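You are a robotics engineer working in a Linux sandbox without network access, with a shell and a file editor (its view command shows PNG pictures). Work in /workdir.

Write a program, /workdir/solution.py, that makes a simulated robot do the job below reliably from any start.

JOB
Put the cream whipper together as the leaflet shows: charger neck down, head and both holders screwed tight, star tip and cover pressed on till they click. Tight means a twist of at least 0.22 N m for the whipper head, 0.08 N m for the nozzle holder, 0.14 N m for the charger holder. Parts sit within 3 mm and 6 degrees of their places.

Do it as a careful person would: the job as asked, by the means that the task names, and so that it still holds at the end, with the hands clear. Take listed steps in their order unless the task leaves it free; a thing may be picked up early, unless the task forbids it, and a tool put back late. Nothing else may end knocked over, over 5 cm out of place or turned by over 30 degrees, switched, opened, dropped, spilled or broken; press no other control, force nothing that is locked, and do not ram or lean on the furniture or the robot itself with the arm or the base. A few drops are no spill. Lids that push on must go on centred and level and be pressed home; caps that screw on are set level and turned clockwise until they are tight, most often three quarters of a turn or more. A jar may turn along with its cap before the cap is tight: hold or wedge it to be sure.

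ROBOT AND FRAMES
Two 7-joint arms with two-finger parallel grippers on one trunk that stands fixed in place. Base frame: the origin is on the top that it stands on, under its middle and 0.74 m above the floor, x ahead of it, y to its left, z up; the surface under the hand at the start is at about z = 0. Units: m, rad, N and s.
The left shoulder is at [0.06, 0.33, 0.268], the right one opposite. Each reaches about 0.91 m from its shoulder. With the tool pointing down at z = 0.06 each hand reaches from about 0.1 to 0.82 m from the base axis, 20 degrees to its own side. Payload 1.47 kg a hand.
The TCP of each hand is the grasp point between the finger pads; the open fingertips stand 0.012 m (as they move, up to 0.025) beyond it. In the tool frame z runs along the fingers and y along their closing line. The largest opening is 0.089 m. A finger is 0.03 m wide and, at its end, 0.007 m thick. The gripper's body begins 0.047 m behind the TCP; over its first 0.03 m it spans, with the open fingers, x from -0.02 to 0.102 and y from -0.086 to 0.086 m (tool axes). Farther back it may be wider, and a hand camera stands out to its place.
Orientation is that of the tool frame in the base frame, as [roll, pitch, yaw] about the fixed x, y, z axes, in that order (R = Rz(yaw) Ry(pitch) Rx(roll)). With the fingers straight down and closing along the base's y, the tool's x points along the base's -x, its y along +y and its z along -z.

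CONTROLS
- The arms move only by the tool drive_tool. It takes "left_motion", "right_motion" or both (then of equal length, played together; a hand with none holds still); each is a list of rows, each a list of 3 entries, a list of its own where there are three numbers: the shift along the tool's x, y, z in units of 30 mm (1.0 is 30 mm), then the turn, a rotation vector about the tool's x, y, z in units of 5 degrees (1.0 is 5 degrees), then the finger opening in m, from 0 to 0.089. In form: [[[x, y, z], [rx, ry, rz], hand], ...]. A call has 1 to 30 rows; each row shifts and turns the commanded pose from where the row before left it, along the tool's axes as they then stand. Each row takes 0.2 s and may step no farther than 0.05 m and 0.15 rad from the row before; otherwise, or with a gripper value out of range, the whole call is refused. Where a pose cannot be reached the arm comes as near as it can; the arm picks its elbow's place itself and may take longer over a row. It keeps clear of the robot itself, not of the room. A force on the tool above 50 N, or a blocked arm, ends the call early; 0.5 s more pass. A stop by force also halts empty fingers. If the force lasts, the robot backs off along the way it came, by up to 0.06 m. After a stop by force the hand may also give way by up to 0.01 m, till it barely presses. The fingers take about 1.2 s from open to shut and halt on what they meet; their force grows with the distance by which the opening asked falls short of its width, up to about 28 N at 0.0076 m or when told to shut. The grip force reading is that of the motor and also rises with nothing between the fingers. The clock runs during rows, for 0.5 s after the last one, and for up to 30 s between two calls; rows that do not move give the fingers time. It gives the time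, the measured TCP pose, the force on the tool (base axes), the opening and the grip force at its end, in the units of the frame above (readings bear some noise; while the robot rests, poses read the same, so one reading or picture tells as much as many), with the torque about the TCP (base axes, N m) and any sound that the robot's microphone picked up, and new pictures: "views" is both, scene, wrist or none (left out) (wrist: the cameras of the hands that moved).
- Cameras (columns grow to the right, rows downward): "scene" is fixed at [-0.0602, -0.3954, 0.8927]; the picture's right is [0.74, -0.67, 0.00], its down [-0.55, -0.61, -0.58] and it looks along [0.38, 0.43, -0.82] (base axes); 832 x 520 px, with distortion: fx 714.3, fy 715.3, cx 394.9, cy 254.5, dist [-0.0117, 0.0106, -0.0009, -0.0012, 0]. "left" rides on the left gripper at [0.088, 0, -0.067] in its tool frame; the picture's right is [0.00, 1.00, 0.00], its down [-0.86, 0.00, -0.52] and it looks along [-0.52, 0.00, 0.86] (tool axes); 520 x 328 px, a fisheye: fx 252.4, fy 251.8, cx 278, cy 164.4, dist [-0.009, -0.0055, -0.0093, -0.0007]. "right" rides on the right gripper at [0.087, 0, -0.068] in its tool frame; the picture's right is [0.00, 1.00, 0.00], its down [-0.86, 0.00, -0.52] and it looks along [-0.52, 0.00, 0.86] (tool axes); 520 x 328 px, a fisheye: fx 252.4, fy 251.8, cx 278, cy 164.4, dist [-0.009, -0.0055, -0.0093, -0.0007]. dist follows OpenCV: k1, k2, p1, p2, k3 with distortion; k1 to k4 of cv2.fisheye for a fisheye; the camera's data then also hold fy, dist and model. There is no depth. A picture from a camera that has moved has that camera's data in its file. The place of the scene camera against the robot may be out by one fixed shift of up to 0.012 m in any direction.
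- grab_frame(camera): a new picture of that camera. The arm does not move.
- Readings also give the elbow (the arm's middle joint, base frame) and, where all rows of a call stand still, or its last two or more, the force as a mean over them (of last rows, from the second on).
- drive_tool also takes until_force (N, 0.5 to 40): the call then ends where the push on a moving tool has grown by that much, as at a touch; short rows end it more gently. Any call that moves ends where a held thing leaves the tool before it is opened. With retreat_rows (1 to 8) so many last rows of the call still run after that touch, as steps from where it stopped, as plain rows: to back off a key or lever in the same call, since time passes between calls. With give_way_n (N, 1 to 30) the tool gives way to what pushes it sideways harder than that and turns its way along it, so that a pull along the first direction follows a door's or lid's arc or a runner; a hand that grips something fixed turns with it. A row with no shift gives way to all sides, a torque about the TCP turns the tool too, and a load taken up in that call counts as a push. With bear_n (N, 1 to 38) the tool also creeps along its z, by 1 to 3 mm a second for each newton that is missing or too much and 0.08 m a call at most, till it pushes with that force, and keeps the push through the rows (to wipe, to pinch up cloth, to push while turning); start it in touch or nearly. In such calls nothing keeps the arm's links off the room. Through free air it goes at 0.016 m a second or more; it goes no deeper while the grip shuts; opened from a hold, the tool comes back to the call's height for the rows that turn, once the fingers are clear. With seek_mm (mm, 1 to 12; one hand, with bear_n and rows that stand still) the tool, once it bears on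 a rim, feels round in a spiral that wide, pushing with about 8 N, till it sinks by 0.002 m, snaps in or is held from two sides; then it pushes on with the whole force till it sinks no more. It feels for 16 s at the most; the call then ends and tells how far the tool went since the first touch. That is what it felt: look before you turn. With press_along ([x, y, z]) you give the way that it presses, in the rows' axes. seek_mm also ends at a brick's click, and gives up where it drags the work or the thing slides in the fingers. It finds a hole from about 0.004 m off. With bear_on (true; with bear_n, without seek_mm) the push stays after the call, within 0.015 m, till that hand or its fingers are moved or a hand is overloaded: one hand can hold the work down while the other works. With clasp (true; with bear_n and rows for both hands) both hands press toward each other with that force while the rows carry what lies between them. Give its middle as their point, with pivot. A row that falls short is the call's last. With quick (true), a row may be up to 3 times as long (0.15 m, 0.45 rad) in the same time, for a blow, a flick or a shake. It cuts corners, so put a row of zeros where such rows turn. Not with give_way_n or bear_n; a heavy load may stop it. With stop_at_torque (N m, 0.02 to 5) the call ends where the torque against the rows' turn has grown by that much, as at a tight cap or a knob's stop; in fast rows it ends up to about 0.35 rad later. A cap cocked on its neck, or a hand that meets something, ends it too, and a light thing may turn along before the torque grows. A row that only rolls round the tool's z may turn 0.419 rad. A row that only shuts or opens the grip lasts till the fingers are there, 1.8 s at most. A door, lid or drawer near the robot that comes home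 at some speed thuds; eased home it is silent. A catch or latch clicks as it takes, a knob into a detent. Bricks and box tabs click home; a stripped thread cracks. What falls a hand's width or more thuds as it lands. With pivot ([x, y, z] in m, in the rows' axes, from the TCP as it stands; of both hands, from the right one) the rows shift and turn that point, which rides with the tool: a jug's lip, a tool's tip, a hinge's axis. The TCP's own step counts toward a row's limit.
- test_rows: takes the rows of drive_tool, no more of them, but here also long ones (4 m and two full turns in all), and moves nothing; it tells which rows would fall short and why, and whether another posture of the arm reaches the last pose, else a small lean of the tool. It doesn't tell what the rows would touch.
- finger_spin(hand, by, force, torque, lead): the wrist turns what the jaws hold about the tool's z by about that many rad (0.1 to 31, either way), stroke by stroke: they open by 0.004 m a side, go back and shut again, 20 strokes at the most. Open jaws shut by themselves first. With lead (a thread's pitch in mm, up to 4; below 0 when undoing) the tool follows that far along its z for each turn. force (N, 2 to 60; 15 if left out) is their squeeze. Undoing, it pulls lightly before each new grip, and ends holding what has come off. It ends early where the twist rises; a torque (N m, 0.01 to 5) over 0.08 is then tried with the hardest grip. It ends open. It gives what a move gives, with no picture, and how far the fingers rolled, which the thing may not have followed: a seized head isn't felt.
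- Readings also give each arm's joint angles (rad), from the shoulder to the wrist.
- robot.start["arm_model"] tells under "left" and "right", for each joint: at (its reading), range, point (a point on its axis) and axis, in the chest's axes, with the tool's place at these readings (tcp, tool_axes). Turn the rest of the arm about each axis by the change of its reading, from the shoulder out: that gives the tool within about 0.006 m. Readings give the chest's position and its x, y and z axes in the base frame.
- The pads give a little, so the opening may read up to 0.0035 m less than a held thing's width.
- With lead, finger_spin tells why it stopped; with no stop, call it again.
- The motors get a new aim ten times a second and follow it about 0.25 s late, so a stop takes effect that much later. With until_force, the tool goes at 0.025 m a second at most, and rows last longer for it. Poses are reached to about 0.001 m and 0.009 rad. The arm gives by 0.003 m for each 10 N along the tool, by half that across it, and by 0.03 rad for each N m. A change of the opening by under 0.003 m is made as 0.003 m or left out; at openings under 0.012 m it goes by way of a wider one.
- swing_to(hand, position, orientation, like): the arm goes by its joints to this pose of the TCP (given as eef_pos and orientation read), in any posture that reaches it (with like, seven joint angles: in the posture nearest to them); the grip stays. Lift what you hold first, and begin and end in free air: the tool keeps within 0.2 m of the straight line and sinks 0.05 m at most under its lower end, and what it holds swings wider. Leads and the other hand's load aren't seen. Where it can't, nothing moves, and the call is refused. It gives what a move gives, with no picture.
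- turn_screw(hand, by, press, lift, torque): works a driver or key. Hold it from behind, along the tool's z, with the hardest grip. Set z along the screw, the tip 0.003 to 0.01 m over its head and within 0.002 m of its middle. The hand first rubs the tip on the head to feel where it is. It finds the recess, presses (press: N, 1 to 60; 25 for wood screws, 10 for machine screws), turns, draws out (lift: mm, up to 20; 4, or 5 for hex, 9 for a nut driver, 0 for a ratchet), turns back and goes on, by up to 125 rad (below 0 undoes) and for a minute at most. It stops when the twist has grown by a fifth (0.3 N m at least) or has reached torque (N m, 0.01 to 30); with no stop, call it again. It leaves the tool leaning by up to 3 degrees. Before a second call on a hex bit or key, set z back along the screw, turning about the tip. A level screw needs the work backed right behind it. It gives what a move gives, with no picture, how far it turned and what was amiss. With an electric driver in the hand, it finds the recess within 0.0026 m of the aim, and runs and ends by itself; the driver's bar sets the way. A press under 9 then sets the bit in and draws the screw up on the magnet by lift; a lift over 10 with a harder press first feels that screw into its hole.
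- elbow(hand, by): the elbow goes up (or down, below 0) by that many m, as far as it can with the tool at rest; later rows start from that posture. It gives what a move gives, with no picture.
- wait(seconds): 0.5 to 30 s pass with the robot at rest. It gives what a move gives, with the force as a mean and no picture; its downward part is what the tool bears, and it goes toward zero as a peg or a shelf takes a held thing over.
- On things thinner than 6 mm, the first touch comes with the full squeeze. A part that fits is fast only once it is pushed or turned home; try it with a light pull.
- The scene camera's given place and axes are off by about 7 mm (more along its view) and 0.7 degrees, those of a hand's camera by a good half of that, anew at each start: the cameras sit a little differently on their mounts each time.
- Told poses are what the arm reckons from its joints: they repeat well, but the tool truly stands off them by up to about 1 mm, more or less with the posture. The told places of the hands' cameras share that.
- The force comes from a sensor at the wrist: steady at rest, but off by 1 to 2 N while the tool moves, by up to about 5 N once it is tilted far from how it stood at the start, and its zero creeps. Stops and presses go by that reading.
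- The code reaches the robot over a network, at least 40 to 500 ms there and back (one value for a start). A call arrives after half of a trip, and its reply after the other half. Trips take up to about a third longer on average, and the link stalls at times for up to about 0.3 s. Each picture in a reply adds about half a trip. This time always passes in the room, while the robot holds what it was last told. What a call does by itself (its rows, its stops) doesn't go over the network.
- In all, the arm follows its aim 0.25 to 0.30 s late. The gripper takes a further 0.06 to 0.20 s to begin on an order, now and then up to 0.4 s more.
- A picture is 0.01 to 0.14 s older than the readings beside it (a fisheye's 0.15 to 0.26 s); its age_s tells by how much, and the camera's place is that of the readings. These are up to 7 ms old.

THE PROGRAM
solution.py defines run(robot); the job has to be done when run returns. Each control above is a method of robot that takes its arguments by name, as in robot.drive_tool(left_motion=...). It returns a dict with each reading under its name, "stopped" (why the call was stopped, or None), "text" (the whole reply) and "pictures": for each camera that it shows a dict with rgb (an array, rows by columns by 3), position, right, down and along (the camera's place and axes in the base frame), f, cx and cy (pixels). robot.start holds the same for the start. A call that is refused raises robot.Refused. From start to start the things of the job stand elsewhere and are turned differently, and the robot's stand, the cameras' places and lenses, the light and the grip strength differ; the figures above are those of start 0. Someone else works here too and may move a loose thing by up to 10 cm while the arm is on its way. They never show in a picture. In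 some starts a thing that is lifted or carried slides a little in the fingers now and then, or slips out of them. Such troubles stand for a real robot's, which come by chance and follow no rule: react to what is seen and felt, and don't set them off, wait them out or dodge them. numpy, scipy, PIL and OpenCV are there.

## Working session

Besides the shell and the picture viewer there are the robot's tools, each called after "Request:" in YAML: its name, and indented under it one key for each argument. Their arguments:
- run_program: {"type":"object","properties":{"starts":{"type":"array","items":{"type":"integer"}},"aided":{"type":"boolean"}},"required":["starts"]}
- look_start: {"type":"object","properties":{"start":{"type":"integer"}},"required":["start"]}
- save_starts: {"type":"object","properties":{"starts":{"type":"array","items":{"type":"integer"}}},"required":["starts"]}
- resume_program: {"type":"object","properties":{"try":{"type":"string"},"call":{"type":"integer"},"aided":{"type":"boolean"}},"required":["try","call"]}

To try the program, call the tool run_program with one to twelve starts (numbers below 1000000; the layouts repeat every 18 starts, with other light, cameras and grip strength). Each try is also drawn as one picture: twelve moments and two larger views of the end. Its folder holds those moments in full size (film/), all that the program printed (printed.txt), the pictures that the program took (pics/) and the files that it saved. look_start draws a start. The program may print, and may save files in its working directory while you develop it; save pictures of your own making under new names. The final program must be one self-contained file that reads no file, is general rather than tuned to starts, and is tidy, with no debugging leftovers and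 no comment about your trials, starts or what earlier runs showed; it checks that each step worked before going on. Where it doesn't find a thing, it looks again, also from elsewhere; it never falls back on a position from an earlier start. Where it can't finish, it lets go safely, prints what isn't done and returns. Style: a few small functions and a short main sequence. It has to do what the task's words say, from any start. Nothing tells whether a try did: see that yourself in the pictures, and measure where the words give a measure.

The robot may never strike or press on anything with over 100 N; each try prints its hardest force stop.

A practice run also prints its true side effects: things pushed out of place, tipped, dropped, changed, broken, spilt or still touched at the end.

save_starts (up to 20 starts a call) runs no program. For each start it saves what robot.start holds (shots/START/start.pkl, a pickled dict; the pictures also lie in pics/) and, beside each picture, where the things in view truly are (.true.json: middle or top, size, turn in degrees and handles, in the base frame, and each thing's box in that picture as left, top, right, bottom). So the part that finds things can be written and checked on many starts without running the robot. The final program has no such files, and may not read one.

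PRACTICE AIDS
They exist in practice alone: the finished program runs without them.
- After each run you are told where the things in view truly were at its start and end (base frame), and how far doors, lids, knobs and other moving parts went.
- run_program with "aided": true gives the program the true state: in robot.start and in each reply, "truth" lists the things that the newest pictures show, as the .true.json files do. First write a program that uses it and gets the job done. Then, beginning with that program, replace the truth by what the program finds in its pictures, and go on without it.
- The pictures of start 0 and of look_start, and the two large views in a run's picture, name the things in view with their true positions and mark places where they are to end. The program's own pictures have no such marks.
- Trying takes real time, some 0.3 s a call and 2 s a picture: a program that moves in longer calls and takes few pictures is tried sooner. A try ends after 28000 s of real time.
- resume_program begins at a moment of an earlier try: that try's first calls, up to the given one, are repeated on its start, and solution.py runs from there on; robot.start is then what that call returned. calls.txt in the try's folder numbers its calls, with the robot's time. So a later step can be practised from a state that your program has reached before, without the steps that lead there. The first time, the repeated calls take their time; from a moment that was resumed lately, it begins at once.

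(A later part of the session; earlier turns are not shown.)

```bash
cd /workdir && cat lg.sh && ./lg.sh 068 2005 220 | tail -40
```

```text
#!/bin/bash
# lg.sh RUN START [width] [pattern to start from]
grep -v 'head pan, tilt: [^/]*$' /workdir/runs/$1_start$2/log.txt | sed -n "/${4:-.}/,\$p" | sed 's/stopped in row \([0-9]*\) ([a-z ]*): \(.\{0,24\}\)[^/]*/STOP\1 \2/; s/\[ */[/g; s/  */ /g' | cut -c1-${3:-170}
 #1587 survey cpu11
 #1594 TROUBLE the left arm finds no free way <run>fit_part>take_stock>locate>survey>go>
 note gasket 0.76 at[308.6 -26. 2.9] err[-0.4 -0. -0.1] tilt0/0
 note charger 0.73 at[387.8 -165.2 42. ] err[0.8 -0.2 -0. ] tilt1/0
 note star tip 0.43 at[398.8 -48.6 8.7] err[0.8 0.4 0.7] tilt102/99
 note charger holder 0.75 at[344. -92.8 24.6] err[0. 0.2 0.6] tilt90/90
 note bottle 0.15 REJ at[422.8 41.6 66.1] err[-8.3 -31.5 30.1] tilt1/90
 note piston 0.59 at[319.1 -248.6 27.8] err[0.1 0.4 -0.2] tilt1/0
 note head 0.45 at[355.4 256.3 38.1] err[-0.6 0.3 0.1] tilt1/0
 note cover 0.53 at[256.9 -154.3 20. ] err[-0.1 -0.3 1. ] tilt90/90
 note nozzle holder 0.30 REJ at[318.1 -302.3 11.4] err[0.1 -0.3 0.4] tilt90/90
 #1642 survey cpu11
 #1678 TROUBLE the right arm finds no free way <run>fit_part>take_stock>locate>survey>go>
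 note gasket 0.76 at[308.8 -26. 3.2] err[-0.2 -0. 0.2] tilt0/0
 note charger 0.74 at[387.8 -165.2 41.8] err[0.8 -0.2 -0.2] tilt0/0
 note star tip 0.43 at[398.1 -48.7 8.8] err[0.1 0.3 0.8] tilt98/99
 note charger holder 0.79 at[343.8 -92.9 24.6] err[-0.2 0.1 0.6] tilt91/90
 note bottle 0.12 REJ at[424.2 44.5 66. ] err[-6.9 -28.4 30. ] tilt1/90
 note piston 0.61 at[319.4 -248.8 27.4] err[0.4 0.2 -0.6] tilt1/0
 note head 0.46 at[355.5 256.3 37.7] err[-0.5 0.3 -0.3] tilt1/0
 note cover 0.58 at[256.8 -154.4 19.8] err[-0.2 -0.4 0.8] tilt89/90
 note nozzle holder 0.32 REJ at[318. -302.1 11.5] err[-0. -0.1 0.5] tilt90/90
 #1697 survey cpu12
 #1733 TROUBLE the right arm finds no free way <run>fit_part>take_stock>locate>survey>go>
 note gasket 0.76 at[308.7 -26.1 3. ] err[-0.3 -0.1 -0. ] tilt0/0
 note charger 0.73 at[387.6 -165.3 41.9] err[0.6 -0.3 -0.1] tilt1/0
 note star tip 0.49 at[398.7 -48.7 8.6] err[0.7 0.3 0.6] tilt101/99
 note charger holder 0.72 at[343.7 -92.7 25. ] err[-0.3 0.3 1. ] tilt90/90
 note bottle 0.12 REJ at[427.7 51.7 66.2] err[-3.3 -21.3 30.2] tilt0/90
 note piston 0.62 at[319.2 -248.8 27.5] err[0.2 0.2 -0.5] tilt1/0
 note head 0.45 at[355.4 256.4 38.1] err[-0.6 0.4 0.1] tilt0/0
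 note cover 0.59 at[256.7 -154.3 19.8] err[-0.3 -0.3 0.8] tilt91/90
 note nozzle holder 0.37 REJ at[317.5 -302.2 11.8] err[-0.5 -0.2 0.8] tilt89/90
 #1752 survey cpu21
 #1752 TROUBLE the bottle is not to be found <run>fit_part>take_stock>locate>
Trouble with the gasket: the bottle is not to be found.
 #1752 TROUBLE the gasket could not be fitted <run>fit_part>
Stopped, since the gasket could not be fitted. Still to be fitted: gasket, head, piston, nozzle holder, charger, charger holder, star tip, cover.
TILTS whipper bottle:90 grip sleeve:90 measuring tube:82 gasket:0 valve piston:0 cream charger:0 whipper head:0 nozzle holder:90 charger holder:90 star tip:99 tip cover:90
END #1755 t3041 wall3095 cpu412 rss328
```

```bash
cd /workdir && cat src/g_steps.py
```

```text
# ---------------------------------------------------------------- the steps

# In the whipper's frame, in mm: the part's axis, the height where it is let go and that of its seat.
# Then the twist that makes it tight, whether it clicks home, the opening of the fingers that press it,
# and the tilt that the pressing or screwing sets right.
Step = collections.namedtuple("Step", "name x rest seat twist clicks opening tilt", defaults=(0, False, 0, 0.21))
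STEPS = [Step("sleeve", 0, 88, 11.7, opening=53.5),
         Step("measuring tube", 0, 82.6, 82.6),
         Step("gasket", 0, 132, 120, opening=36, tilt=0.42),
         Step("head", 0, 113, 107, twist=0.22, tilt=0.31),
         Step("piston", NOZZLE_PORT, 140, 140),
         Step("nozzle holder", NOZZLE_PORT, 160, 154, twist=0.08, tilt=0.31),
         Step("charger", CHARGER_PORT, 140, 140),
         Step("charger holder", CHARGER_PORT, 153, 147, twist=0.14, tilt=0.31),
         Step("star tip", NOZZLE_PORT, 190.4, 184, clicks=True),
         Step("cover", NOZZLE_PORT, 197.5, 196, clicks=True)]
# How parts may come to rest askew: above the height where they are let go, in mm, and their tilt.
ASKEW = {"sleeve": [], "measuring tube": [], "head": [], "gasket": [(-6, 0.28)], "star tip": [(2, 0.17), (2, 0.4), (1, 0.6)]}
FREE_THREAD = rad(870)


def proud(cell, step):
    """By how many mm the part stands above its seat."""
    return cell.seats[step.name][2, 3] / MM - step.seat


def inspect(cell, step, views):
    """See whether the part sits on the whipper, and how high. If it is askew it counts as loose, if unseen as lost."""
    believed = cell.parts.get(step.name)
    cell.mount(step.name, None)
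    whipper, slack = cell.whipper, FREE * [0.2, 0.2, 0.3, 0.15, 0.15, 0.3]
    poses = [mm(step.x, 0, z) for z in np.arange(step.seat, step.rest + 9, 4)]
    poses += [mm(step.x, 0, step.rest + lift, turn(tilt * side)) for side in heading(rad(np.arange(0, 360, 45)))
              for lift, tilt in ASKEW.get(step.name, [(2, 0.17)])]
    starts = [PARTS[step.name].at(whipper.pose @ pose) for pose in poses] + [believed] * bool(believed)
    part = best_of([(fit(views, {part: slack}, cell.things, reaches=(5, 3, 2))[0] + 0.6 * part.axis[2], part) for part in starts])[1]
    score = fit(views, {part: slack, whipper: LEVEL * 0.2}, cell.furniture, reaches=(3, 2), drift=0.3 * MM)[0]
    if step.name == "head" and score > SEEN:
        cell.face(part.pose)
    (x, y, z), tilt = (inv(whipper.pose) @ part.pose)[:3, 3] / MM, norm(part.axis[:2])
    if score > SEEN + 0.02 and np.hypot(x - step.x, y) < 4 and z < step.rest + 5 and tilt < step.tilt:
        cell.mount(step.name, mm(step.x, 0, z + (step.name == "gasket") * 19 * tilt))
    else:
        note(cell, step.name, score, part)


def check(cell, step, views):
    inspect(cell, step, views)
    if step.name not in cell.seats:
        raise Trouble(f"the {step.name} does not sit right")


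def register(arm, views):
    """Set the other hand's picture right by this hand's fingers, which it shows, and find the whipper in both pictures."""
    side, fingers = views[1], Thing("fingers", arm.hand.solids[:8:4], arm.pose)
    fit([side], {fingers: 0 * FREE}, [*arm.carried, arm.cell.whipper], reaches=(8, 4, 2), drift=2 * MM)
    ray = unit(arm.carried[0].centre - side.eye)
    side.offset -= ray * (side.offset @ ray)
    sight(arm.cell, views, arm.cell.whipper, arm.carried)


def gauge(arm, views):
    """Set right how far the whipper is from the other hand's camera, which only this hand's picture tells."""
    def fitted(along):
        shift, pair = along * MM * unit((whipper.centre - views[1].eye) * [1, 1, 0]), [copy.copy(view) for view in views]
        thing, pair[1].offset = whipper.at(shifted(whipper.pose, shift)), views[1].offset + shift
        fit(pair, {thing: NUDGE}, arm.carried, reaches=(3, 2), drift=[0.1 * MM, 0.5 * MM])
        own, side = [(matches([view], thing, arm.carried) - 0.2).sum() for view in pair]
        return own + 0.5 * side - 0.05 * along ** 2, thing.pose, pair[1].offset

    whipper = arm.cell.whipper
    _, whipper.pose, views[1].offset = best_of(map(fitted, range(-6, 7, 2)))


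def find_in_hand(arm, views):
    """The load where the pictures show it. It counts as sitting the way it was grasped, unless it has clearly slid or turned."""
    def fitted(part, slack):
        fit(views, {part: slack}, arm.cell.things, reaches=(4, 2), axes=axes)
        return (matches(views, part, arm.cell.things) - 0.2).sum(), part

    axes, grip = axes_from(Z, arm.pose[:3, 1]), place(arm.pose, 0.015 * Z[None])[0]
    firm, slid = FREE * ([[0.3, 0.3, 0.3, 0.15, 0.1, 0.3]] * 2 if arm.load.name in SQUAT else
                         [[0.05, 0.07, 0.1, 0.005, 0.005, 0], [0.05, 0.2, 0.2, 0.15, 0.005, 0]])
    grasped, closing = fitted(arm.load.at(arm.pose @ arm.grasped), firm), axes[:, 0]
    best = best_of([grasped, fitted(arm.carried[0], slid)])
    for _ in range(4):
        part = best[1]
        slides = [*np.outer([3, 6, 10], [*part.axis * MM, 0, 0, 0]), *np.outer([0.1, 0.2, 0.35], [0, 0, 0, *closing]),
                  *np.outer([3, 6], [*np.cross(closing, part.axis) * MM, 0, 0, 0])]
        other = best_of([fitted(part.at(twisted(part.pose, sign * slide, grip)), slid) for slide in slides for sign in (1, -1)])
        if other[0] < 1.05 * best[0] + 1:
            break
        best = other
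    part = best[1] if best[0] > 1.2 * grasped[0] + 4 else grasped[1]
    loose = {part: firm, arm.cell.whipper: NUDGE}
    if min(fit(views, loose, arm.cell.furniture, reaches=(3, 2), drift=[0.3 * MM, 0.5 * MM], axes=axes)) < SEEN - 0.12:
        raise Trouble(f"the {arm.load.name} is not made out over the whipper")
    return part


def line_up(arm, step, height):
    """Bring the load upright over its place, with its lower end at that height. Returns the other camera's offset."""
    cell, offset = arm.cell, 0
    for tries in range(7):
        views = [arm.look(), arm.other.look(offset)]
        if not arm.holding:
            raise Trouble(f"the {step.name} slipped out of the fingers")
        if not tries:
            register(arm, views)
        gauge(arm, views)
        part, offset = find_in_hand(arm, views), views[1].offset
        arm.load = part.at(inv(arm.pose) @ part.pose)
        error = (cell.whipper.pose @ mm(step.x, 0, height))[:3, 3] - part.pose[:3, 3]
        if norm(error[:2]) < (0.5 + 0.15 * tries) * MM and abs(error[2]) < 3 * MM and part.axis[2] > np.cos(rad(1 + 0.4 * tries)):
            return offset
        goal = twisted(arm.pose, np.r_[error, np.cross(part.axis, Z)] * (1 if tries < 2 else 0.6), part.pose[:3, 3])
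        if clearance(place(goal, arm.hand.surface), arm.obstacles()) < 0:
            break
        arm.line(goal)
    raise Trouble(f"the {step.name} cannot be lined up")


def lower(arm, step):
    """Lower the load into its place, dabbing round about if it may have landed on a rim. Returns whether it went down."""
    def above():
        return (arm.carried[0].pose[2, 3] - arm.cell.whipper.pose[2, 3]) / MM - step.rest

    def dab(aside):
        if depths:
            arm.line(shifted(arm.pose, max(max(depths) + 1.5 - above(), 2.5) * MM * Z))
            arm.line(shifted(start, aside * MM + (arm.pose - start)[2, 3] * Z))
        for _ in range(2):
            arm.line(shifted(arm.pose, -(above() + 2) * MM * Z), step=1.5 * MM, until_force=3)
            if above() < 4.5:
                break
        return above()

    start, depths = arm.pose, []
    asides = [0 * Z, *1.4 * heading(rad([0, 180, 90, 270])), *2.6 * heading(rad([45, 225, 135, 315, 0, 180, 90, 270]))]
    for aside in asides:
        depths.append(dab(aside))
        if min(depths) < (1.3 if step.name in ("nozzle holder", "star tip") else 4.5) or min(depths) < min(max(depths) - 1.5, 4.5):
            break
    return min(depths) < 4.5 and (depths[-1] < min(depths) + 0.7 or dab(asides[np.argmin(depths)]) < 4.5)


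def push(arm, most, enough):
    """Push straight down, giving way to side forces, till `enough` says so or the force is the most allowed; then ease off."""
    def nudge(down):
        arm.drive([((force * [0.1, 0.1, 0] - down * Z) * MM @ arm.pose[:3, :3], 0 * Z)])
        return arm.reading("ft_force") - free

    free, force = arm.reading("ft_force"), 0 * Z
    for _ in range(60):
        if max(force[2], norm(force) - 5) < most and not enough(force[2]):
            force = nudge(1.5)
    for _ in range(8):
        if force[2] > 2:
            force = nudge(-0.2 * force[2] - 0.2)


def awkwardness(cell):
    """For each heading of the head, how hard it is for the arm near the star tip to come at the nozzle from its free side."""
    arm = min(cell.arms, key=lambda arm: norm(arm.points[0] - cell.parts.get("star tip", cell.whipper).centre))
    tools = cell.whipper.pose @ SPINS @ mm(NOZZLE_PORT, 0, 200, turn(-rad(70) * Y) @ DOWN)
    strain = np.min([arm.reach(tools @ roll, [*cell.room, *cell.things])[1] for roll in SPINS[::12]], 0)
    return ndimage.uniform_filter1d(np.minimum(strain, 5), 5, mode="wrap")


def put_on(cell, step):
    """Fetch the part, line it up over its place, lower it and let go."""
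    if step.name in cell.seats:
        return
    costs = awkwardness(cell) if step.name == "head" else 0
    arm = cell.loaded_arm or fetch(cell, step.name, cell.whipper.pose @ mm(step.x, 0, step.rest) @ SPINS)
    below = norm(cell.whipper.surface[:, :2] - [step.x * MM, 0], axis=1) < arm.load.solids[0][0].radius + 4 * MM
    hover = cell.whipper.surface[below, 2].max() / MM + 7
    tools = cell.whipper.pose @ mm(step.x, 0, step.rest) @ SPINS @ inv(arm.load.pose)
    room = room_for(tools, arm.reading("opening") / MM, 7, cell.things, 3 * MM)
    arm.other.park()
    arm.go(shifted(tools, (hover + 15 - step.rest) * MM * Z), costs + np.where(room >= room.max() - MM, 0, np.inf), 3 * MM, tools)
    watch(arm, (cell.whipper.pose @ mm(step.x, 0, hover))[:3, 3])
    for _ in range(2):
        offset = line_up(arm, step, hover)
        if lower(arm, step):
            break
        arm.line(shifted(arm.pose, ((hover + 5) * MM - arm.carried[0].pose[2, 3]) * Z), step=0.008)
    else:
        arm.chances = 1
        raise Trouble(f"the {step.name} does not go down into its place")
    if step.name == "head":
        cell.face(arm.carried[0].pose)
    if step.clicks:
        push(arm, 15, lambda force: cell.clicked)
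    release(arm)
    check(cell, step, [arm.look(), arm.other.look(offset)])


def roomy(arm, tools):
    """Which of the tool poses leave the fingers as much room about the whipper as any."""
    room = room_for(tools, arm.opening / MM, 0, [arm.cell.whipper, arm.other.hand], 7 * MM)
    return room >= room.max() - 0.5 * MM


def come_over(arm, step, height, opening):
    """Bring the hand, pointing down, over the part. Returns the tool pose with the fingertips at that height on the part."""
    cell, holds = arm.cell, SPINS @ frame((height + fingertip(opening)) * Z, DOWN)
    tools = cell.piece(step.name).pose @ holds
    arm.rise()
    arm.grip(opening)
    above = shifted(tools, (cell.whipper.surface[:, 2].max() + 0.012 - cell.seats[step.name][2, 3] - height) * Z)
    costs = np.abs(arm.roll(arm.reach(above, arm.obstacles())[0]) + WRIST - np.pi / 2)
    chosen = arm.go(above, np.where(roomy(arm, tools), costs, np.inf), 4 * MM, tools)
    sight(cell, [arm.look()], cell.whipper)
    return cell.piece(step.name).pose @ holds[chosen]


def press_home(cell, step):
    """Press the part down with the fingertips if it has not gone home by itself."""
    if proud(cell, step) < 2.5 and (cell.clicked or not step.clicks):
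        return
    cell.park()
    arm, top = cell.nearest_arm(cell.whipper.centre), PARTS[step.name].solids[0][0].height
    descend(arm, come_over(arm, step, top + 4 * MM, step.opening * MM), step.name)
    home = cell.whipper.pose[2, 3] + (step.seat + 1.5) * MM + top + fingertip(step.opening * MM)
    push(arm, 37, lambda force: cell.clicked if step.clicks else force > 10 and arm.pose[2, 3] < home)
    arm.rise()
    check(cell, step, look_round(cell, cell.piece(step.name)))
    if proud(cell, step) > 2.5 or step.clicks and not cell.clicked:
        raise Trouble(f"the {step.name} has not gone home")


@contextlib.contextmanager
def bottle_held(cell):
    """One hand holds the bottle from the side, between sleeve and shoulder. Gives the other arm."""
    holds = mm(0, 0, 82, turn(rad(np.arange(0, 360, 5))[:, None] * Z) @ turn(rad(90.5) * Y) @ DOWN) @ frame(-0.015 * Z)
    things, back = [*cell.room, *cell.things], frame(-0.06 * Z)
    tools = cell.whipper.pose @ holds
    room = np.min([clearance(place(tools @ frame(-way * Z), gripper(70).surface), things) for way in (0, 0.03, 0.06)], 0)
    above, costs = frame(cell.whipper.pose[:3, 3] + 0.17 * Z, DOWN)[None], []
    for arm in cell.arms:
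        worker = arm.other.body(arm.other.reach(above, things)[0][0])
        postures, strain = arm.reach(tools @ back, things, tools)
        gap = clearance(arm.links(postures)[:, 8:31], [worker], 0.16)
        costs.append(np.where((room > 5 * MM) & (gap > 0.07), strain + 30 * (0.16 - gap), np.inf))
    side = np.min(costs, 1).argmin()
    arm = cell.arms[side]
    cell.park()
    arm.grip(0.07)
    hold = holds[arm.go(tools @ back, costs[side], 4 * MM, tools)]
    sight(cell, [arm.look()], cell.whipper)
    tool = cell.whipper.pose @ hold
    try:
        arm.line(tool @ back)
        descend(arm, tool, "bottle")
        arm.grip(0.044)
        if not arm.holding:
            raise Trouble("the fingers did not close on the bottle")
        yield arm.other
    except Trouble:
        arm.barred.append(arm.posture)
        raise
    finally:
        arm.grip(0.07)
        arm.line(tool @ back)


def rolls(angle, most):
    """Rows that turn the tool about its axis."""
    count = int(abs(angle) / most) + 1
    return [(0 * Z, angle / count * Z)] * count


def creep(arm, tight, zero):
    """Turn on in small steps while the twist stays up. Returns whether it has got well beyond `tight`."""
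    twists = []
    while arm.roll(arm.posture) < WRIST + 0.3 and len(twists) < 25 and (len(twists) < 5 or np.mean(twists[-3:]) > 0.075):
        arm.drive([(0 * Z, rad(1) * Z)] * 2)
        twists.append(arm.reading("ft_torque")[2] - zero)
        if len(twists) > 1 and np.mean(twists[-3:]) > tight * (1.7 if len(twists) < 16 else 1.35):
            return True
    return False


def wind_on(arm, tight, zero):
    """Turn the grip clockwise as far as the wrist goes, briskly only while the thread's end is far. Returns whether it is tight."""
    cell = arm.cell
    for _ in range(6):
        way = WRIST - arm.roll(arm.posture)
        if way < 0.2:
            break
        brisk = cell.free_thread > 0.4
        way = min(way, cell.free_thread if brisk else 2.5)
        cell.free_thread -= way
        if (arm.drive(rolls(way, 0.4 if brisk else rad(5)), bear_n=3, stop_at_torque=0.1 + 0.05 * brisk)
                or arm.reading("ft_torque")[2] - zero > 0.09):
            cell.free_thread = 0
            if creep(arm, tight, zero):
                return True
    return False


def stroke(arm, step):
    """Grip the part, turn it on and let go. Returns whether it is tight."""
    cell, zero, before, opening = arm.cell, arm.reading("ft_torque")[2], arm.pose, arm.opening
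    try:
        arm.grip(0)
        if not arm.holding:
            raise Trouble(f"the {step.name} is not between the fingers")
        return wind_on(arm, step.twist, zero)
    finally:
        part = arm.pose @ inv(before) @ cell.piece(step.name).pose
        cell.mount(step.name, mm(step.x, 0, max((part[2, 3] - cell.whipper.pose[2, 3]) / MM, step.seat)))
        if step.name == "head":
            cell.face(part)
        arm.grip(opening)


def wind_back(arm, step):
    """Turn the open hand back as far as there is room for the fingers, lifting them over the head's lever."""
    angles = np.arange(-WRIST - arm.roll(arm.posture), 0.2, rad(10))
    tools = arm.pose @ frame(axes=turn(angles[:, None] * Z))
    chosen, lift = roomy(arm, tools).argmax(), [(-0.028 * Z, 0 * Z), (0 * Z, 0 * Z)] * (step.name == "head")
    arm.drive(lift + rolls(angles[chosen], 0.4))
    if lift:
        descend(arm, tools[chosen], step.name)


def screw_tight(cell, step):
    """Screw the part down, stroke by stroke, while the other hand holds the bottle. A first grip sets it upright."""
    width, _, _, top = bands(step.name)[0]
    with bottle_held(cell) as arm:
        descend(arm, come_over(arm, step, top - 0.01, width + 0.018), step.name)
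        arm.grip(0)
        arm.grip(width + 0.018)
        for _ in range(8):
            wind_back(arm, step)
            if tight := stroke(arm, step):
                break
        arm.rise()
    cell.park()
    check(cell, step, look_round(cell, cell.piece(step.name)))
    if not tight or proud(cell, step) > 2.5:
        raise Trouble(f"the {step.name} is not screwed home")


def take_stock(cell, step):
    """After trouble: get the hands clear, and see where the whipper is and whether the part is on it."""
    for arm in cell.arms:
        if not arm.holding:
            arm.load = None
        arm.rise()
    cell.park()
    views = locate(cell, "bottle")
    if arm := cell.loaded_arm:
        arm.chances -= 1
        if arm.chances < 1:
            put_down(arm)
    elif step.name not in cell.parts or cell.parts[step.name].pose[2, 3] > 0.08:
        inspect(cell, step, views)


def fit_part(cell, step):
    """Do one step of the leaflet, trying again if it goes wrong."""
    cell.clicked, cell.free_thread = False, FREE_THREAD
    for arm in cell.arms:
        arm.barred = []
    for tries in cell.attempts(8):
        try:
            if tries:
                take_stock(cell, step)
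            put_on(cell, step)
            (screw_tight if step.twist else press_home)(cell, step)
            return cell.mount(step.name, mm(step.x, 0, step.seat))
        except Trouble as trouble:
            print(f"Trouble with the {step.name}: {trouble}.")
    raise Trouble(f"the {step.name} could not be fitted")


def get_bearings(cell):
    """Find the furniture and the parts, and have a close look at the bottle."""
    for tries in range(3):
        with contextlib.suppress(Trouble):
            survey(cell, again=tries > 0)
            return locate(cell, "bottle")
    raise Trouble("the work place is not made out")


def last_look(cell):
    """See that the work on the other parts has left the sleeve, which nothing locks, in its place."""
    check(cell, STEPS[0], look_round(cell, cell.piece("cover")))


def clear_hands(cell):
    for arm in cell.arms:
        with contextlib.suppress(Trouble):
            if arm.load and arm.holding:
                put_down(arm)
    for arm in [*sorted(cell.arms, key=lambda arm: -arm.pose[2, 3])] * 2:
        with contextlib.suppress(Trouble):
            arm.park()


def run(robot):
    cell, left_to_do = Cell(robot), list(STEPS)
    try:
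        get_bearings(cell)
        while left_to_do:
            fit_part(cell, left_to_do[0])
            left_to_do.pop(0)
        last_look(cell)
        print("The whipper is put together.")
    except Trouble as trouble:
        print(f"Stopped, since {trouble}. Still to be fitted: {', '.join(step.name for step in left_to_do) or 'nothing else'}.")
    clear_hands(cell)
```

```bash
cd /workdir && ./lg.sh 068 2005 200 | grep -n -E "TROUBLE|Trouble|STEP|==|STOP" | head -40; ls runs/068_start2005 | head -20
```

```text
17:=== sleeve #67 t131 wall341
29:=== measuring tube #109 t201 wall426
46:=== gasket #162 t301 wall544
53: #193 357s w597 unpeg drive l {'until_force': 5} p[440.3 390. 24.4] F[-0.3 0.1 0. ] Mz-0.010 o41.1 g0 j7 0.56 STOP10 the force on the tool ch
57: #214 390s w625 pick drive l {'until_force': 2} p[444.2 409.6 29.8] F[0.2 0.6 0.9] Mz0.060 o22.4 g0 j7 -0.37 STOP4 the force on the tool ch
64: #238 429s w687 release drive l p[335.8 24.5 161.1] F[-0.5 1.2 -0.7] Mz0.070 o5.9 g0 j7 0.31 heard: thud, thud / STOP1 the force on the tool pa
67: #243 TROUBLE the gasket does not sit right <run>fit_part>put_on>check>
68:Trouble with the gasket: the gasket does not sit right.
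95: #403 TROUBLE the right arm finds no free way <run>fit_part>take_stock>locate>survey>go>
106: #421 TROUBLE the bottle is not to be found <run>fit_part>take_stock>locate>
107:Trouble with the gasket: the bottle is not to be found.
129: #540 TROUBLE the left arm finds no free way <run>fit_part>take_stock>locate>survey>go>
150: #646 TROUBLE the bottle is not to be found <run>fit_part>take_stock>locate>
151:Trouble with the gasket: the bottle is not to be found.
153: #653 TROUBLE the left arm finds no free way <run>fit_part>take_stock>locate>survey>go>
154: #678 TROUBLE the right arm finds no free way <run>fit_part>take_stock>locate>survey>go>
195: #865 TROUBLE the bottle is not to be found <run>fit_part>take_stock>locate>
196:Trouble with the gasket: the bottle is not to be found.
198: #871 TROUBLE the left arm finds no free way <run>fit_part>take_stock>locate>survey>go>
209: #926 TROUBLE the left arm finds no free way <run>fit_part>take_stock>locate>survey>go>
240: #1090 TROUBLE the bottle is not to be found <run>fit_part>take_stock>locate>
241:Trouble with the gasket: the bottle is not to be found.
253: #1150 TROUBLE the left arm finds no free way <run>fit_part>take_stock>locate>survey>go>
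284: #1311 TROUBLE the bottle is not to be found <run>fit_part>take_stock>locate>
285:Trouble with the gasket: the bottle is not to be found.
287: #1318 TROUBLE the left arm finds no free way <run>fit_part>take_stock>locate>survey>go>
318: #1514 TROUBLE the right arm finds no free way <run>fit_part>take_stock>locate>survey>go>
329: #1532 TROUBLE the bottle is not to be found <run>fit_part>take_stock>locate>
330:Trouble with the gasket: the bottle is not to be found.
342: #1594 TROUBLE the left arm finds no free way <run>fit_part>take_stock>locate>survey>go>
353: #1678 TROUBLE the right arm finds no free way <run>fit_part>take_stock>locate>survey>go>
364: #1733 TROUBLE the right arm finds no free way <run>fit_part>take_stock>locate>survey>go>
375: #1752 TROUBLE the bottle is not to be found <run>fit_part>take_stock>locate>
376:Trouble with the gasket: the bottle is not to be found.
377: #1752 TROUBLE the gasket could not be fitted <run>fit_part>
calls.txt
calls_full.txt
ck_gasket.pkl
ck_measuring_tube.pkl
ck_sleeve.pkl
film
film.png
log.txt
lu0097.pkl
lu0102.pkl
lu0146.pkl
lu0151.pkl
lu0156.pkl
lu0226.pkl
lu0231.pkl
lu0236.pkl
o0067_rev_bottle.jpg
o0076_rev_sleeve.jpg
o0097_find_in_hand_sleeve.jpg
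o0102_find_in_hand_sleeve.jpg
```

```bash
cd /workdir && ./lg.sh 068 2005 260 | sed -n 46,70p; sed -n '225,245p' runs/068_start2005/calls_full.txt | cut -c1-420
```

```text
=== gasket #162 t301 wall544
 note gasket 0.71 at[435.8 280.1 22.9] err[-0.2 0.1 0.9] tilt1/0
 note head 0.48 at[355. 254.2 38.8] err[-1. -0.8 0.8] tilt0/0
 #177 review gasket cpu0
 plan gasket none cpu0
 #177 > unpeg
 plan gasket left lean0 z-9 w43+16 cpu0
 #193 357s w597 unpeg drive l {'until_force': 5} p[440.3 390. 24.4] F[-0.3 0.1 0. ] Mz-0.010 o41.1 g0 j7 0.56 STOP10 the force on the tool ch
 note gasket 0.82 at[440. 390.6 3.3] err[-1. -0.4 0.3] tilt0/0
 #206 review gasket cpu0
 plan gasket left lean30 z9 w7+16 cpu0
 #214 390s w625 pick drive l {'until_force': 2} p[444.2 409.6 29.8] F[0.2 0.6 0.9] Mz0.060 o22.4 g0 j7 -0.37 STOP4 the force on the tool ch
 #217 picked gasket o4.8
 #226 find_in_hand gasket 0.71 d[1.8 0.1 -0.1] err[-1.2 0. -0.2] tilt1/1 | whipper 0.59 d[0.4 -0. 0. ] err[-1. -0.2 0. ] tilt0/0 rel[-1.3 1.2 154.3] tilt0.5
 in hand moved [-2.9 0.6 0.9] 1deg
 #231 find_in_hand gasket 0.71 d[1.7 0.1 -0.5] err[-0.4 0.1 -0.2] tilt1/1 | whipper 0.58 d[0.3 -0.1 0. ] err[-0.7 -0.3 0. ] tilt0/0 rel[0.2 -1.6 139.3] tilt0.7
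 #236 find_in_hand gasket 0.70 d[2. 0.1 -0.4] err[-0.3 -0.6 0.3] tilt0/0 | whipper 0.57 d[0.3 -0.1 0. ] err[-0.3 -0.3 0. ] tilt0/0 rel[-0. -0.3 138.8] tilt0.2
 #237 lower True z131.1 F[0.4 0.6 1.2]
 #238 429s w687 release drive l p[335.8 24.5 161.1] F[-0.5 1.2 -0.7] Mz0.070 o5.9 g0 j7 0.31 heard: thud, thud / STOP1 the force on the tool pa
 #243 inspect gasket 0.22 d[1.9 0.1 0.2] err[24.7 34.9 138.8] tilt11/0 | whipper 0.03 d[-0.9 0.1 0. ] err[-102.2 -67.2 30. ] tilt0/90 rel[4.8 2.6 139.4] tilt10.6
 note gasket 0.22 REJ at[333.7 8.9 141.8] err[24.7 34.9 138.8] tilt11/0
 #243 TROUBLE the gasket does not sit right <run>fit_part>put_on>check>
Trouble with the gasket: the gasket does not sit right.
 #243 > take_stock
 note bottle 0.07 REJ at[336.1 2.6 66.4] err[-94.9 -70.3 30.4] tilt2/90
  #294 534s w790 survey swing r  p[ 330.5 -268.3  240.6] F[0.  0.3 0.3] Mz0.000 o88.9 g0 j7 -2.67 
  #295 535s w791 look wait r {'seconds': 0.5} p[ 330.6 -268.3  240.6] F[0.  0.2 0.3] Mz0.000 o88.9 g0 j7 -2.67 
  #297 538s w794 survey swing r  p[ 316.3 -209.   250.6] F[0.  0.3 0.3] Mz-0.020 o88.9 g0 j7 -1.20 
  #298 540s w795 look wait r {'seconds': 0.5} p[ 316.4 -209.2  250.5] F[0.  0.2 0.3] Mz-0.010 o88.9 g0 j7 -1.21 
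  #300 542s w797 survey swing r  p[ 373.  -330.9  277.1] F[0.1 0.3 0.2] Mz0.010 o88.9 g0 j7 -1.78 
  #301 543s w798 look wait r {'seconds': 0.5} p[ 373.  -330.6  277. ] F[0.2 0.2 0.2] Mz0.020 o88.9 g0 j7 -1.78 
  #303 547s w801 survey swing r  p[ 306.5 -309.7  266.3] F[0.1 0.2 0.3] Mz-0.020 o88.9 g0 j7 -0.20 
  #304 548s w802 look wait r {'seconds': 0.5} p[ 306.3 -309.6  266. ] F[0.  0.2 0.2] Mz-0.010 o88.9 g0 j7 -0.20 
  #306 550s w805 survey swing r  p[332.  -33.8 278.8] F[-0.1  0.   0.3] Mz0.000 o88.9 g0 j7 0.71 
  #307 552s w806 look wait r {'seconds': 0.5} p[331.9 -34.1 278.7] F[0.  0.1 0.2] Mz-0.010 o88.9 g0 j7 0.71 
  #309 555s w809 survey swing r  p[ 244.4 -167.1  274.1] F[0.  0.4 0.2] Mz0.000 o88.9 g0 j7 2.49 
  #310 556s w810 look wait r {'seconds': 0.5} p[ 244.5 -167.   274.1] F[0.  0.3 0.3] Mz0.000 o88.9 g0 j7 2.49 
  #312 559s w812 survey swing r  p[ 330.8 -328.6  272.1] F[-0.1  0.4  0.1] Mz-0.020 o88.9 g0 j7 1.75 
  #313 560s w813 look wait r {'seconds': 0.5} p[ 330.5 -328.3  272.2] F[-0.1  0.3  0.2] Mz-0.020 o88.9 g0 j7 1.76 
  #315 578s w843 survey swing r  p[ 298.7 -433.8  316.9] F[-0.3  0.4  0.2] Mz-0.010 o88.9 g0 j7 -0.15 
  #316 581s w845 survey swing r  p[ 219.9 -520.4  350.5] F[-0.1  0.2  0.2] Mz-0.010 o88.9 g0 j7 -2.02 
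  #317 584s w847 survey swing l  p[388.2 328.9 324.2] F[ 0.8  0.2 -0.2] Mz0.000 o88.4 g0 j7 -2.20 
  #318 586s w848 survey swing l  p[357.9  42.4 240.1] F[ 0.9  0.2 -0.1] Mz0.000 o88.4 g0 j7 -2.39 
  #319 587s w849 look wait r {'seconds': 0.5} p[ 220.4 -519.8  350.4] F[-0.1  0.2  0.3] Mz-0.010 o88.9 g0 j7 -2.02 
  #321 590s w852 survey swing l  p[383.3 222.7 265.7] F[0.7 0.5 0.8] Mz0.020 o88.4 g0 j7 -2.70 
  #322 591s w853 look wait r {'seconds': 0.5} p[ 220.4 -519.9  350.4] F[-0.1  0.3  0.3] Mz-0.010 o88.9 g0 j7 -2.02 
```

```bash
cd /workdir && cat src/f_handling.py; ls runs/068_start2005/ | grep o02; ls runs/068_start2005/pics | awk -F_ '$1>215 && $1<250' | grep png
```

```text
# ---------------------------------------------------------------- taking parts and putting them down

def bands(name):
    """Where the jaws can close on a part: (opening, offset of their middle from its axis, from height, to height)."""
    if name == "sleeve":
        return np.array([(7.3, 26.2, 0, 45), (7.3, -26.2, 0, 45)]) * MM
    return [(a[0] + b[0], 0, a[1], b[1]) for a, b in PARTS[name].solids[0][0].sides if abs(a[0] - b[0]) < MM and b[1] - a[1] > 4 * MM]


@functools.cache
def holds(name):
    """Ways to hold a part: (cost, lean from its axis, width in mm, tool pose in its frame).

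    The soft sleeve is pinched by its wall. The gasket creeps toward the fingertips, so it is taken deep.
    The camera should be on the upper side, from where it also sees the place that the part goes to.
    """
    found = []
    for width, offset, low, high in bands(name):
        lean, aside, height = grid(rad(np.arange(-150, 151, 15)), np.arange(-9, 10, 3) * MM,
                                   np.arange(low - 9 * MM, high + 12 * MM, 2 * MM)).reshape(-1, 3).T
        tips = frame(np.c_[aside, 0 * aside + offset, height], turn(lean[:, None] * Y) @ DOWN)
        line = place(inv(tips), spread(low * Z, high * Z, MM))
        touch = (np.abs(line[..., 0]) < 13.5 * MM) & (-38 * MM < line[..., 2]) & (line[..., 2] < -0.4 * MM)
        length = touch.sum(1)
        off_middle = np.abs((line[..., 0] * touch).sum(1)) / np.maximum(length, 1)
        cost = (0.25 * np.abs(lean) + 0.8 * (1 - np.minimum(length / 17, 1)) + 8 * off_middle
                + 15 * np.abs(aside + 0.006 * np.sin(lean)) + (60 if name == "gasket" else -2) * height
                + 0.2 * np.maximum(-np.sin(lean), 0))
        tools = tips @ frame(-fingertip(width) * Z)
        found += [(cost[k], abs(lean[k]), width / MM, tools[k]) for k in np.flatnonzero(length >= min(7, touch.shape[1] - 1))]
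    return found


def holds_to_fit(name):
    """The holds by which a part goes onto the whipper. The gasket stays round when the fingers' corners pinch its wall."""
    if name == "gasket":
        return [(0, rad(30), 7, mm(2, side * 18.4, 2, turn(-rad(30) * Y) @ DOWN) @ frame([-0.015, 0, -fingertip(0.006)]) @ roll)
                for side in (1, -1) for roll in SPINS[::12]]
    return [hold for hold in holds(name) if (name != "head" or hold[1] == 0) and (name != "star tip" or hold[2] > 19)]


def end_holds(name):
    """Ways to hold a lying part from end to end, square to it or a little askew."""
    solid, found = PARTS[name].solids[0][0], []
    for tilt, skew in grid(rad([0, 8, -8]), rad([0, 12, -12, 24, -24])).reshape(-1, 2):
        axes = np.array([-Y, Z, -X]).T @ turn([tilt, 0, skew])
        low, high = np.percentile(solid.surface @ axes[:, 1], [0, 100]) + [-MM, MM]
        for aside, deep in grid(np.arange(-12, 13, 4) * MM, np.arange(2 * MM, solid.radius, 2 * MM)).reshape(-1, 2):
            middle = solid.height / 2 * Z @ axes
            tool = frame(axes @ [middle[0] + aside, (low + high) / 2, middle[2] + deep - fingertip(high - low)], axes)
            found.append((0.8 + 30 * (abs(aside) - deep) + 2 * abs(skew) + abs(tilt), np.pi / 2, (high - low) / MM - 2, tool))
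    return found


def room_for(tools, width, spare, things, within=0.012):
    """How much room the hand has at these poses, shut and opened by `spare` mm, and on its way up from them."""
    room = np.full(len(tools), within)
    for opening, lift in [(0, 0), (spare, 0), (spare, 0.015), (spare, 0.04), (spare, 0.075)]:
        free = room > 0
        if free.any():
            points = place(shifted(tools[free], lift * Z), gripper(round(width + opening)).surface[::2])
            room[free] = np.minimum(room[free], clearance(points, things, within))
    return room


def squared(part):
    """The pose of a turned part, turned about its axis so that its y is level."""
    return frame(part.pose[:3, 3], axes_from(part.axis, Z + 0.01 * X)) if len(part.solids) == 1 else part.pose


def grasps(cell, part, holds, goals):
    """Grasps with room both where the part is and at some of its goals: (cost, tool pose, width, opening, goals' tools)."""
    ground = [TABLE, *cell.furniture[:2]]
    near = [thing for thing in (*cell.room, *cell.things) if thing is not part and thing not in ground]
    tilt = np.arccos(np.clip(part.axis[2], -1, 1))
    ranked = [(cost + 0.5 * (lean - tilt) ** 2, *rest) for cost, lean, *rest in holds]
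    for cost, width, hold in sorted(ranked, key=lambda hold: hold[0]):
        tools = squared(part) @ SPINS @ hold
        tools = tools[(tools[:, 2, 2] < -0.4) & (np.abs(tools[:, 2, 1]) < 0.33)]
        tools = tools[clearance(place(tools, gripper(round(width)).surface[:230]), ground) > 0.8 * MM]
        tools = tools[clearance(place(tools, gripper(round(width + 3)).surface), [part]) > 0.9 * MM]
        if len(tools):
            at_goal = room_for(goals @ hold, width, 7, ground + near, 3 * MM)
            ends = (goals @ hold)[at_goal > max(1.4 * MM, 0.7 * at_goal.max())]
            for spare, haste in [(16, 0), (8, 0.15)] * bool(len(ends)):
                low, room = room_for(tools, width, spare, ground, 3 * MM), room_for(tools, width, spare, near)
                costs = cost + haste + 40 * (0.012 - room) + 100 * (6 * MM - low - at_goal.max()) + 2 * np.abs(tools[:, 2, 1])
                yield cost, [(costs[k], tools[k], width, width + spare, ends)
                             for k in np.flatnonzero((low > 1.3 * MM) & (room > 2 * MM))]


def plan_grasp(cell, part, holds, goals):
    """The best (arm, tool pose, width, opening) to take the part and bring it to one of the goals, or None."""
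    options = []
    for least, more in itertools.chain(grasps(cell, part, holds, goals), [(np.inf, [])]):
        options = sorted(options + more, key=lambda option: option[0])
        while options and (options[0][0] < least + 0.1 or len(options) > 150):
            batch, options = options[:16], options[16:]
            costs, tools = map(np.array, list(zip(*batch))[:2])
            strains = np.array([arm.descent(tools, CRUISE, batch[0][3]) for arm in cell.arms])
            totals = costs + 0.15 * np.where(strains < 4, strains, np.inf)
            for side, k in zip(*np.unravel_index(np.argsort(totals, None)[:6], totals.shape)):
                if np.isfinite(totals[side, k]) and cell.arms[side].descent(batch[k][4], 0.03, batch[k][3]).min() < 2.5:
                    return cell.arms[side], *batch[k][1:4]
    return None


def descend(arm, tool, what):
    stopped = arm.line(tool, until_force=5) and arm.line(tool, until_force=5)
    if norm((arm.pose - tool)[:3, 3]) > 3 * MM:
        arm.barred += [] if stopped else [arm.posture]
        raise Trouble(f"the hand did not get to the {what}")


def reach_for(arm, part, tool, opening):
    """Bring the open hand to the tool pose, with a last look at the part on the way."""
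    hold = inv(part.pose) @ tool
    arm.other.park()
    arm.rise()
    arm.grip(opening * MM)
    arm.go(arm.raised(tool)[None], 0, 3 * MM, tool[None])
    over = place(part.pose, part.surface)[:, 2].max() + 0.012 - place(tool, gripper(round(opening)).surface)[:, 2].min()
    arm.line(shifted(tool, over * Z))
    sight(arm.cell, [arm.look()], part)
    arm.line(shifted(part.pose @ hold, over * Z))
    descend(arm, part.pose @ hold, part.name)
    return hold


def pick(part, arm, tool, width, opening):
    hold = reach_for(arm, part, tool, opening)
    if part.name == "gasket":
        arm.line(shifted(arm.pose, -3 * MM * Z), step=MM, until_force=2)
    arm.grip(0)
    if not arm.holding or not -7 < arm.reading("opening") / MM - width < 4:
        arm.grip(opening * MM)
        raise Trouble(f"the fingers did not close well on the {part.name}")
    arm.load, arm.grasped, arm.chances = arm.cell.parts.pop(part.name).at(inv(hold)), inv(hold), 2
    arm.line(shifted(arm.pose, 0.012 * Z), step=0.004)
    arm.rise()
    if not arm.holding:
        arm.load, arm.cell.parts[part.name] = None, part
        raise Trouble(f"the {part.name} slipped out of the fingers")
    return arm


def release(arm):
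    part, arm.load = arm.carried[0], None
    arm.grip(arm.reading("opening") + 8 * MM)
    arm.cell.parts[part.name] = part
    arm.rise()


def free_spots(cell, part):
    """Level places with room all round, the handiest first."""
    scene, spots = cell.scene(part.name), grid(np.arange(0.2, 0.47, 0.015), np.arange(-0.42, 0.43, 0.015), [0]).reshape(-1, 1, 3)
    disc = np.vstack([Lathe.ring(radius, 0, 0.01) for radius in np.arange(0.002, 0.07, 0.009)])
    floors = scene.ground(spots + disc * (part.size + 0.012) / 0.065)
    spots = (spots + floors[:, :1, None] * Z)[np.ptp(floors, axis=1) == 0]
    others = [*cell.room[1:], scene.leaflet, *scene.others]
    room = np.min([thing.gap(spots[:, 0] + 0.02 * Z, 0.1) for thing in others], 0)
    free = clearance(spots + disc * 0.8 + 3 * MM * Z, scene.boards, MM) > 0
    costs = norm(spots[:, 0] - part.centre * [1, 1, 0], axis=1) + 3 * (0.1 - room) + 0.1 * ~free
    return spots[np.argsort(costs), 0][room[np.argsort(costs)] > part.size + 0.015]


def put_down(arm):
    """Set the load down on a free spot, as far as the hold allows standing if it is squat and lying if it is slim."""
    cell, part, width = arm.cell, arm.carried[0], arm.reading("opening") / MM
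    ways = np.array([way.pose @ spin for way in lies(part) for spin in SPINS])
    ways = ways[((ways @ inv(arm.load.pose))[:, 2, 2] < -0.4) & (np.abs((ways @ inv(arm.load.pose))[:, 2, 1]) < 0.33)]
    unsafe = 4 * np.abs(ways[:, 2, 2] - (part.name in SQUAT))
    for spot in free_spots(cell, part)[:40:8]:
        tools = shifted(ways, spot) @ inv(arm.load.pose)
        low, high = [room_for(shifted(tools, lift * MM * Z), width, 8, [*cell.room, *cell.things], 3 * MM) > MM for lift in (2, 10)]
        with contextlib.suppress(Trouble):
            costs = np.where(high, unsafe + tools[:, 2, 2] + 3 * ~low, np.inf)
            tool = tools[arm.go(shifted(tools, CRUISE * Z), costs, 5 * MM, tools)]
            arm.line(shifted(tool, 0.025 * Z))
            arm.line(shifted(tool, -3 * MM * Z), step=2 * MM, until_force=3)
            return release(arm)
    raise Trouble(f"there is no place to put the {part.name} down")


def shift_aside(cell, part):
    """Move a part that lies badly to a free spot, if possible by a hold that lets it be turned to a safer way of resting."""
    spots, rising = frame(free_spots(cell, part)[:1] + 3 * MM * Z), round(part.axis[2])
    for wanted in dict.fromkeys([rising + (rising < (part.name in SQUAT)), rising]):
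        way = min(lies(part), key=lambda way: abs(way.axis[2] - wanted))
        goals = np.vstack([spots @ SPINS @ way.pose @ roll for roll in SPINS[::12]])
        if plan := plan_grasp(cell, part, holds(part.name) + end_holds(part.name), goals):
            return put_down(pick(part, *plan))
    raise Trouble(f"the {part.name} cannot be grasped where it lies")


def touch_lightly(arm, width):
    """Close the fingers a little farther each time, till they just touch."""
    for short in np.arange(0.6, 4, 0.5):
        arm.grip((width + 4.2) * MM)
        arm.grip((width - short) * MM)
        if arm.reading("gripper_force") > 0.7:
            return


def unpeg(cell, gasket):
    """Lift the gasket off its peg from outside, so lightly that it stays round, and carry it low to a free spot."""
    plan = plan_grasp(cell, gasket, holds("gasket"), shifted(gasket.pose, 0.05 * Z) @ SPINS)
    if not plan:
        raise Trouble("the gasket cannot be grasped where it lies")
    arm, tool, width, opening = plan
    lifted, others = shifted(tool, 0.024 * Z), [thing for thing in (*cell.room, *cell.things) if thing is not gasket]
    points = place(lifted, gripper(round(opening)).surface[::2])
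    for spot in free_spots(cell, gasket):
        way = (spot - gasket.centre) * [1, 1, 0]
        end = shifted(lifted, way + (spot[2] + MM - points[:, 2].min()) * Z)
        if (norm(way) > 0.06 and clearance(points + spread(0 * Z, way, 0.01)[:, None], others).min() > 5 * MM
                and room_for(shifted(end, 3 * MM * Z)[None], width, 16, others[1:])[0] > 0.5 * MM and arm.descent(end[None], 0.03, opening)[0] < 3):
            reach_for(arm, gasket, tool, opening)
            touch_lightly(arm, width)
            arm.line(shifted(arm.pose, 0.024 * Z), step=0.004)
            arm.line(shifted(lifted, way), step=0.008)
            arm.line(end, step=0.004, until_force=5)
            arm.grip(opening * MM)
            gasket.pose = frame(spot)
            return arm.rise()
    raise Trouble("there is no place to put the gasket down")


def fetch(cell, name, goals):
    """Take a part so that it can go to one of the goals, shifting it first if it lies badly. Returns the arm that has it."""
    for _ in cell.attempts(6):
        locate(cell, name)
        part = cell.parts[name]
        if plan := plan_grasp(cell, part, holds_to_fit(name), goals):
            return pick(part, *plan)
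        (unpeg if name == "gasket" else shift_aside)(cell, part)
    raise Trouble(f"the {name} cannot be taken the right way")
o0206_rev_gasket.jpg
o0226_find_in_hand_gasket.jpg
o0231_find_in_hand_gasket.jpg
o0236_find_in_hand_gasket.jpg
o0243_inspect_gasket.jpg
232_left.png
236_left.png
240_left.png
245_left.png
```

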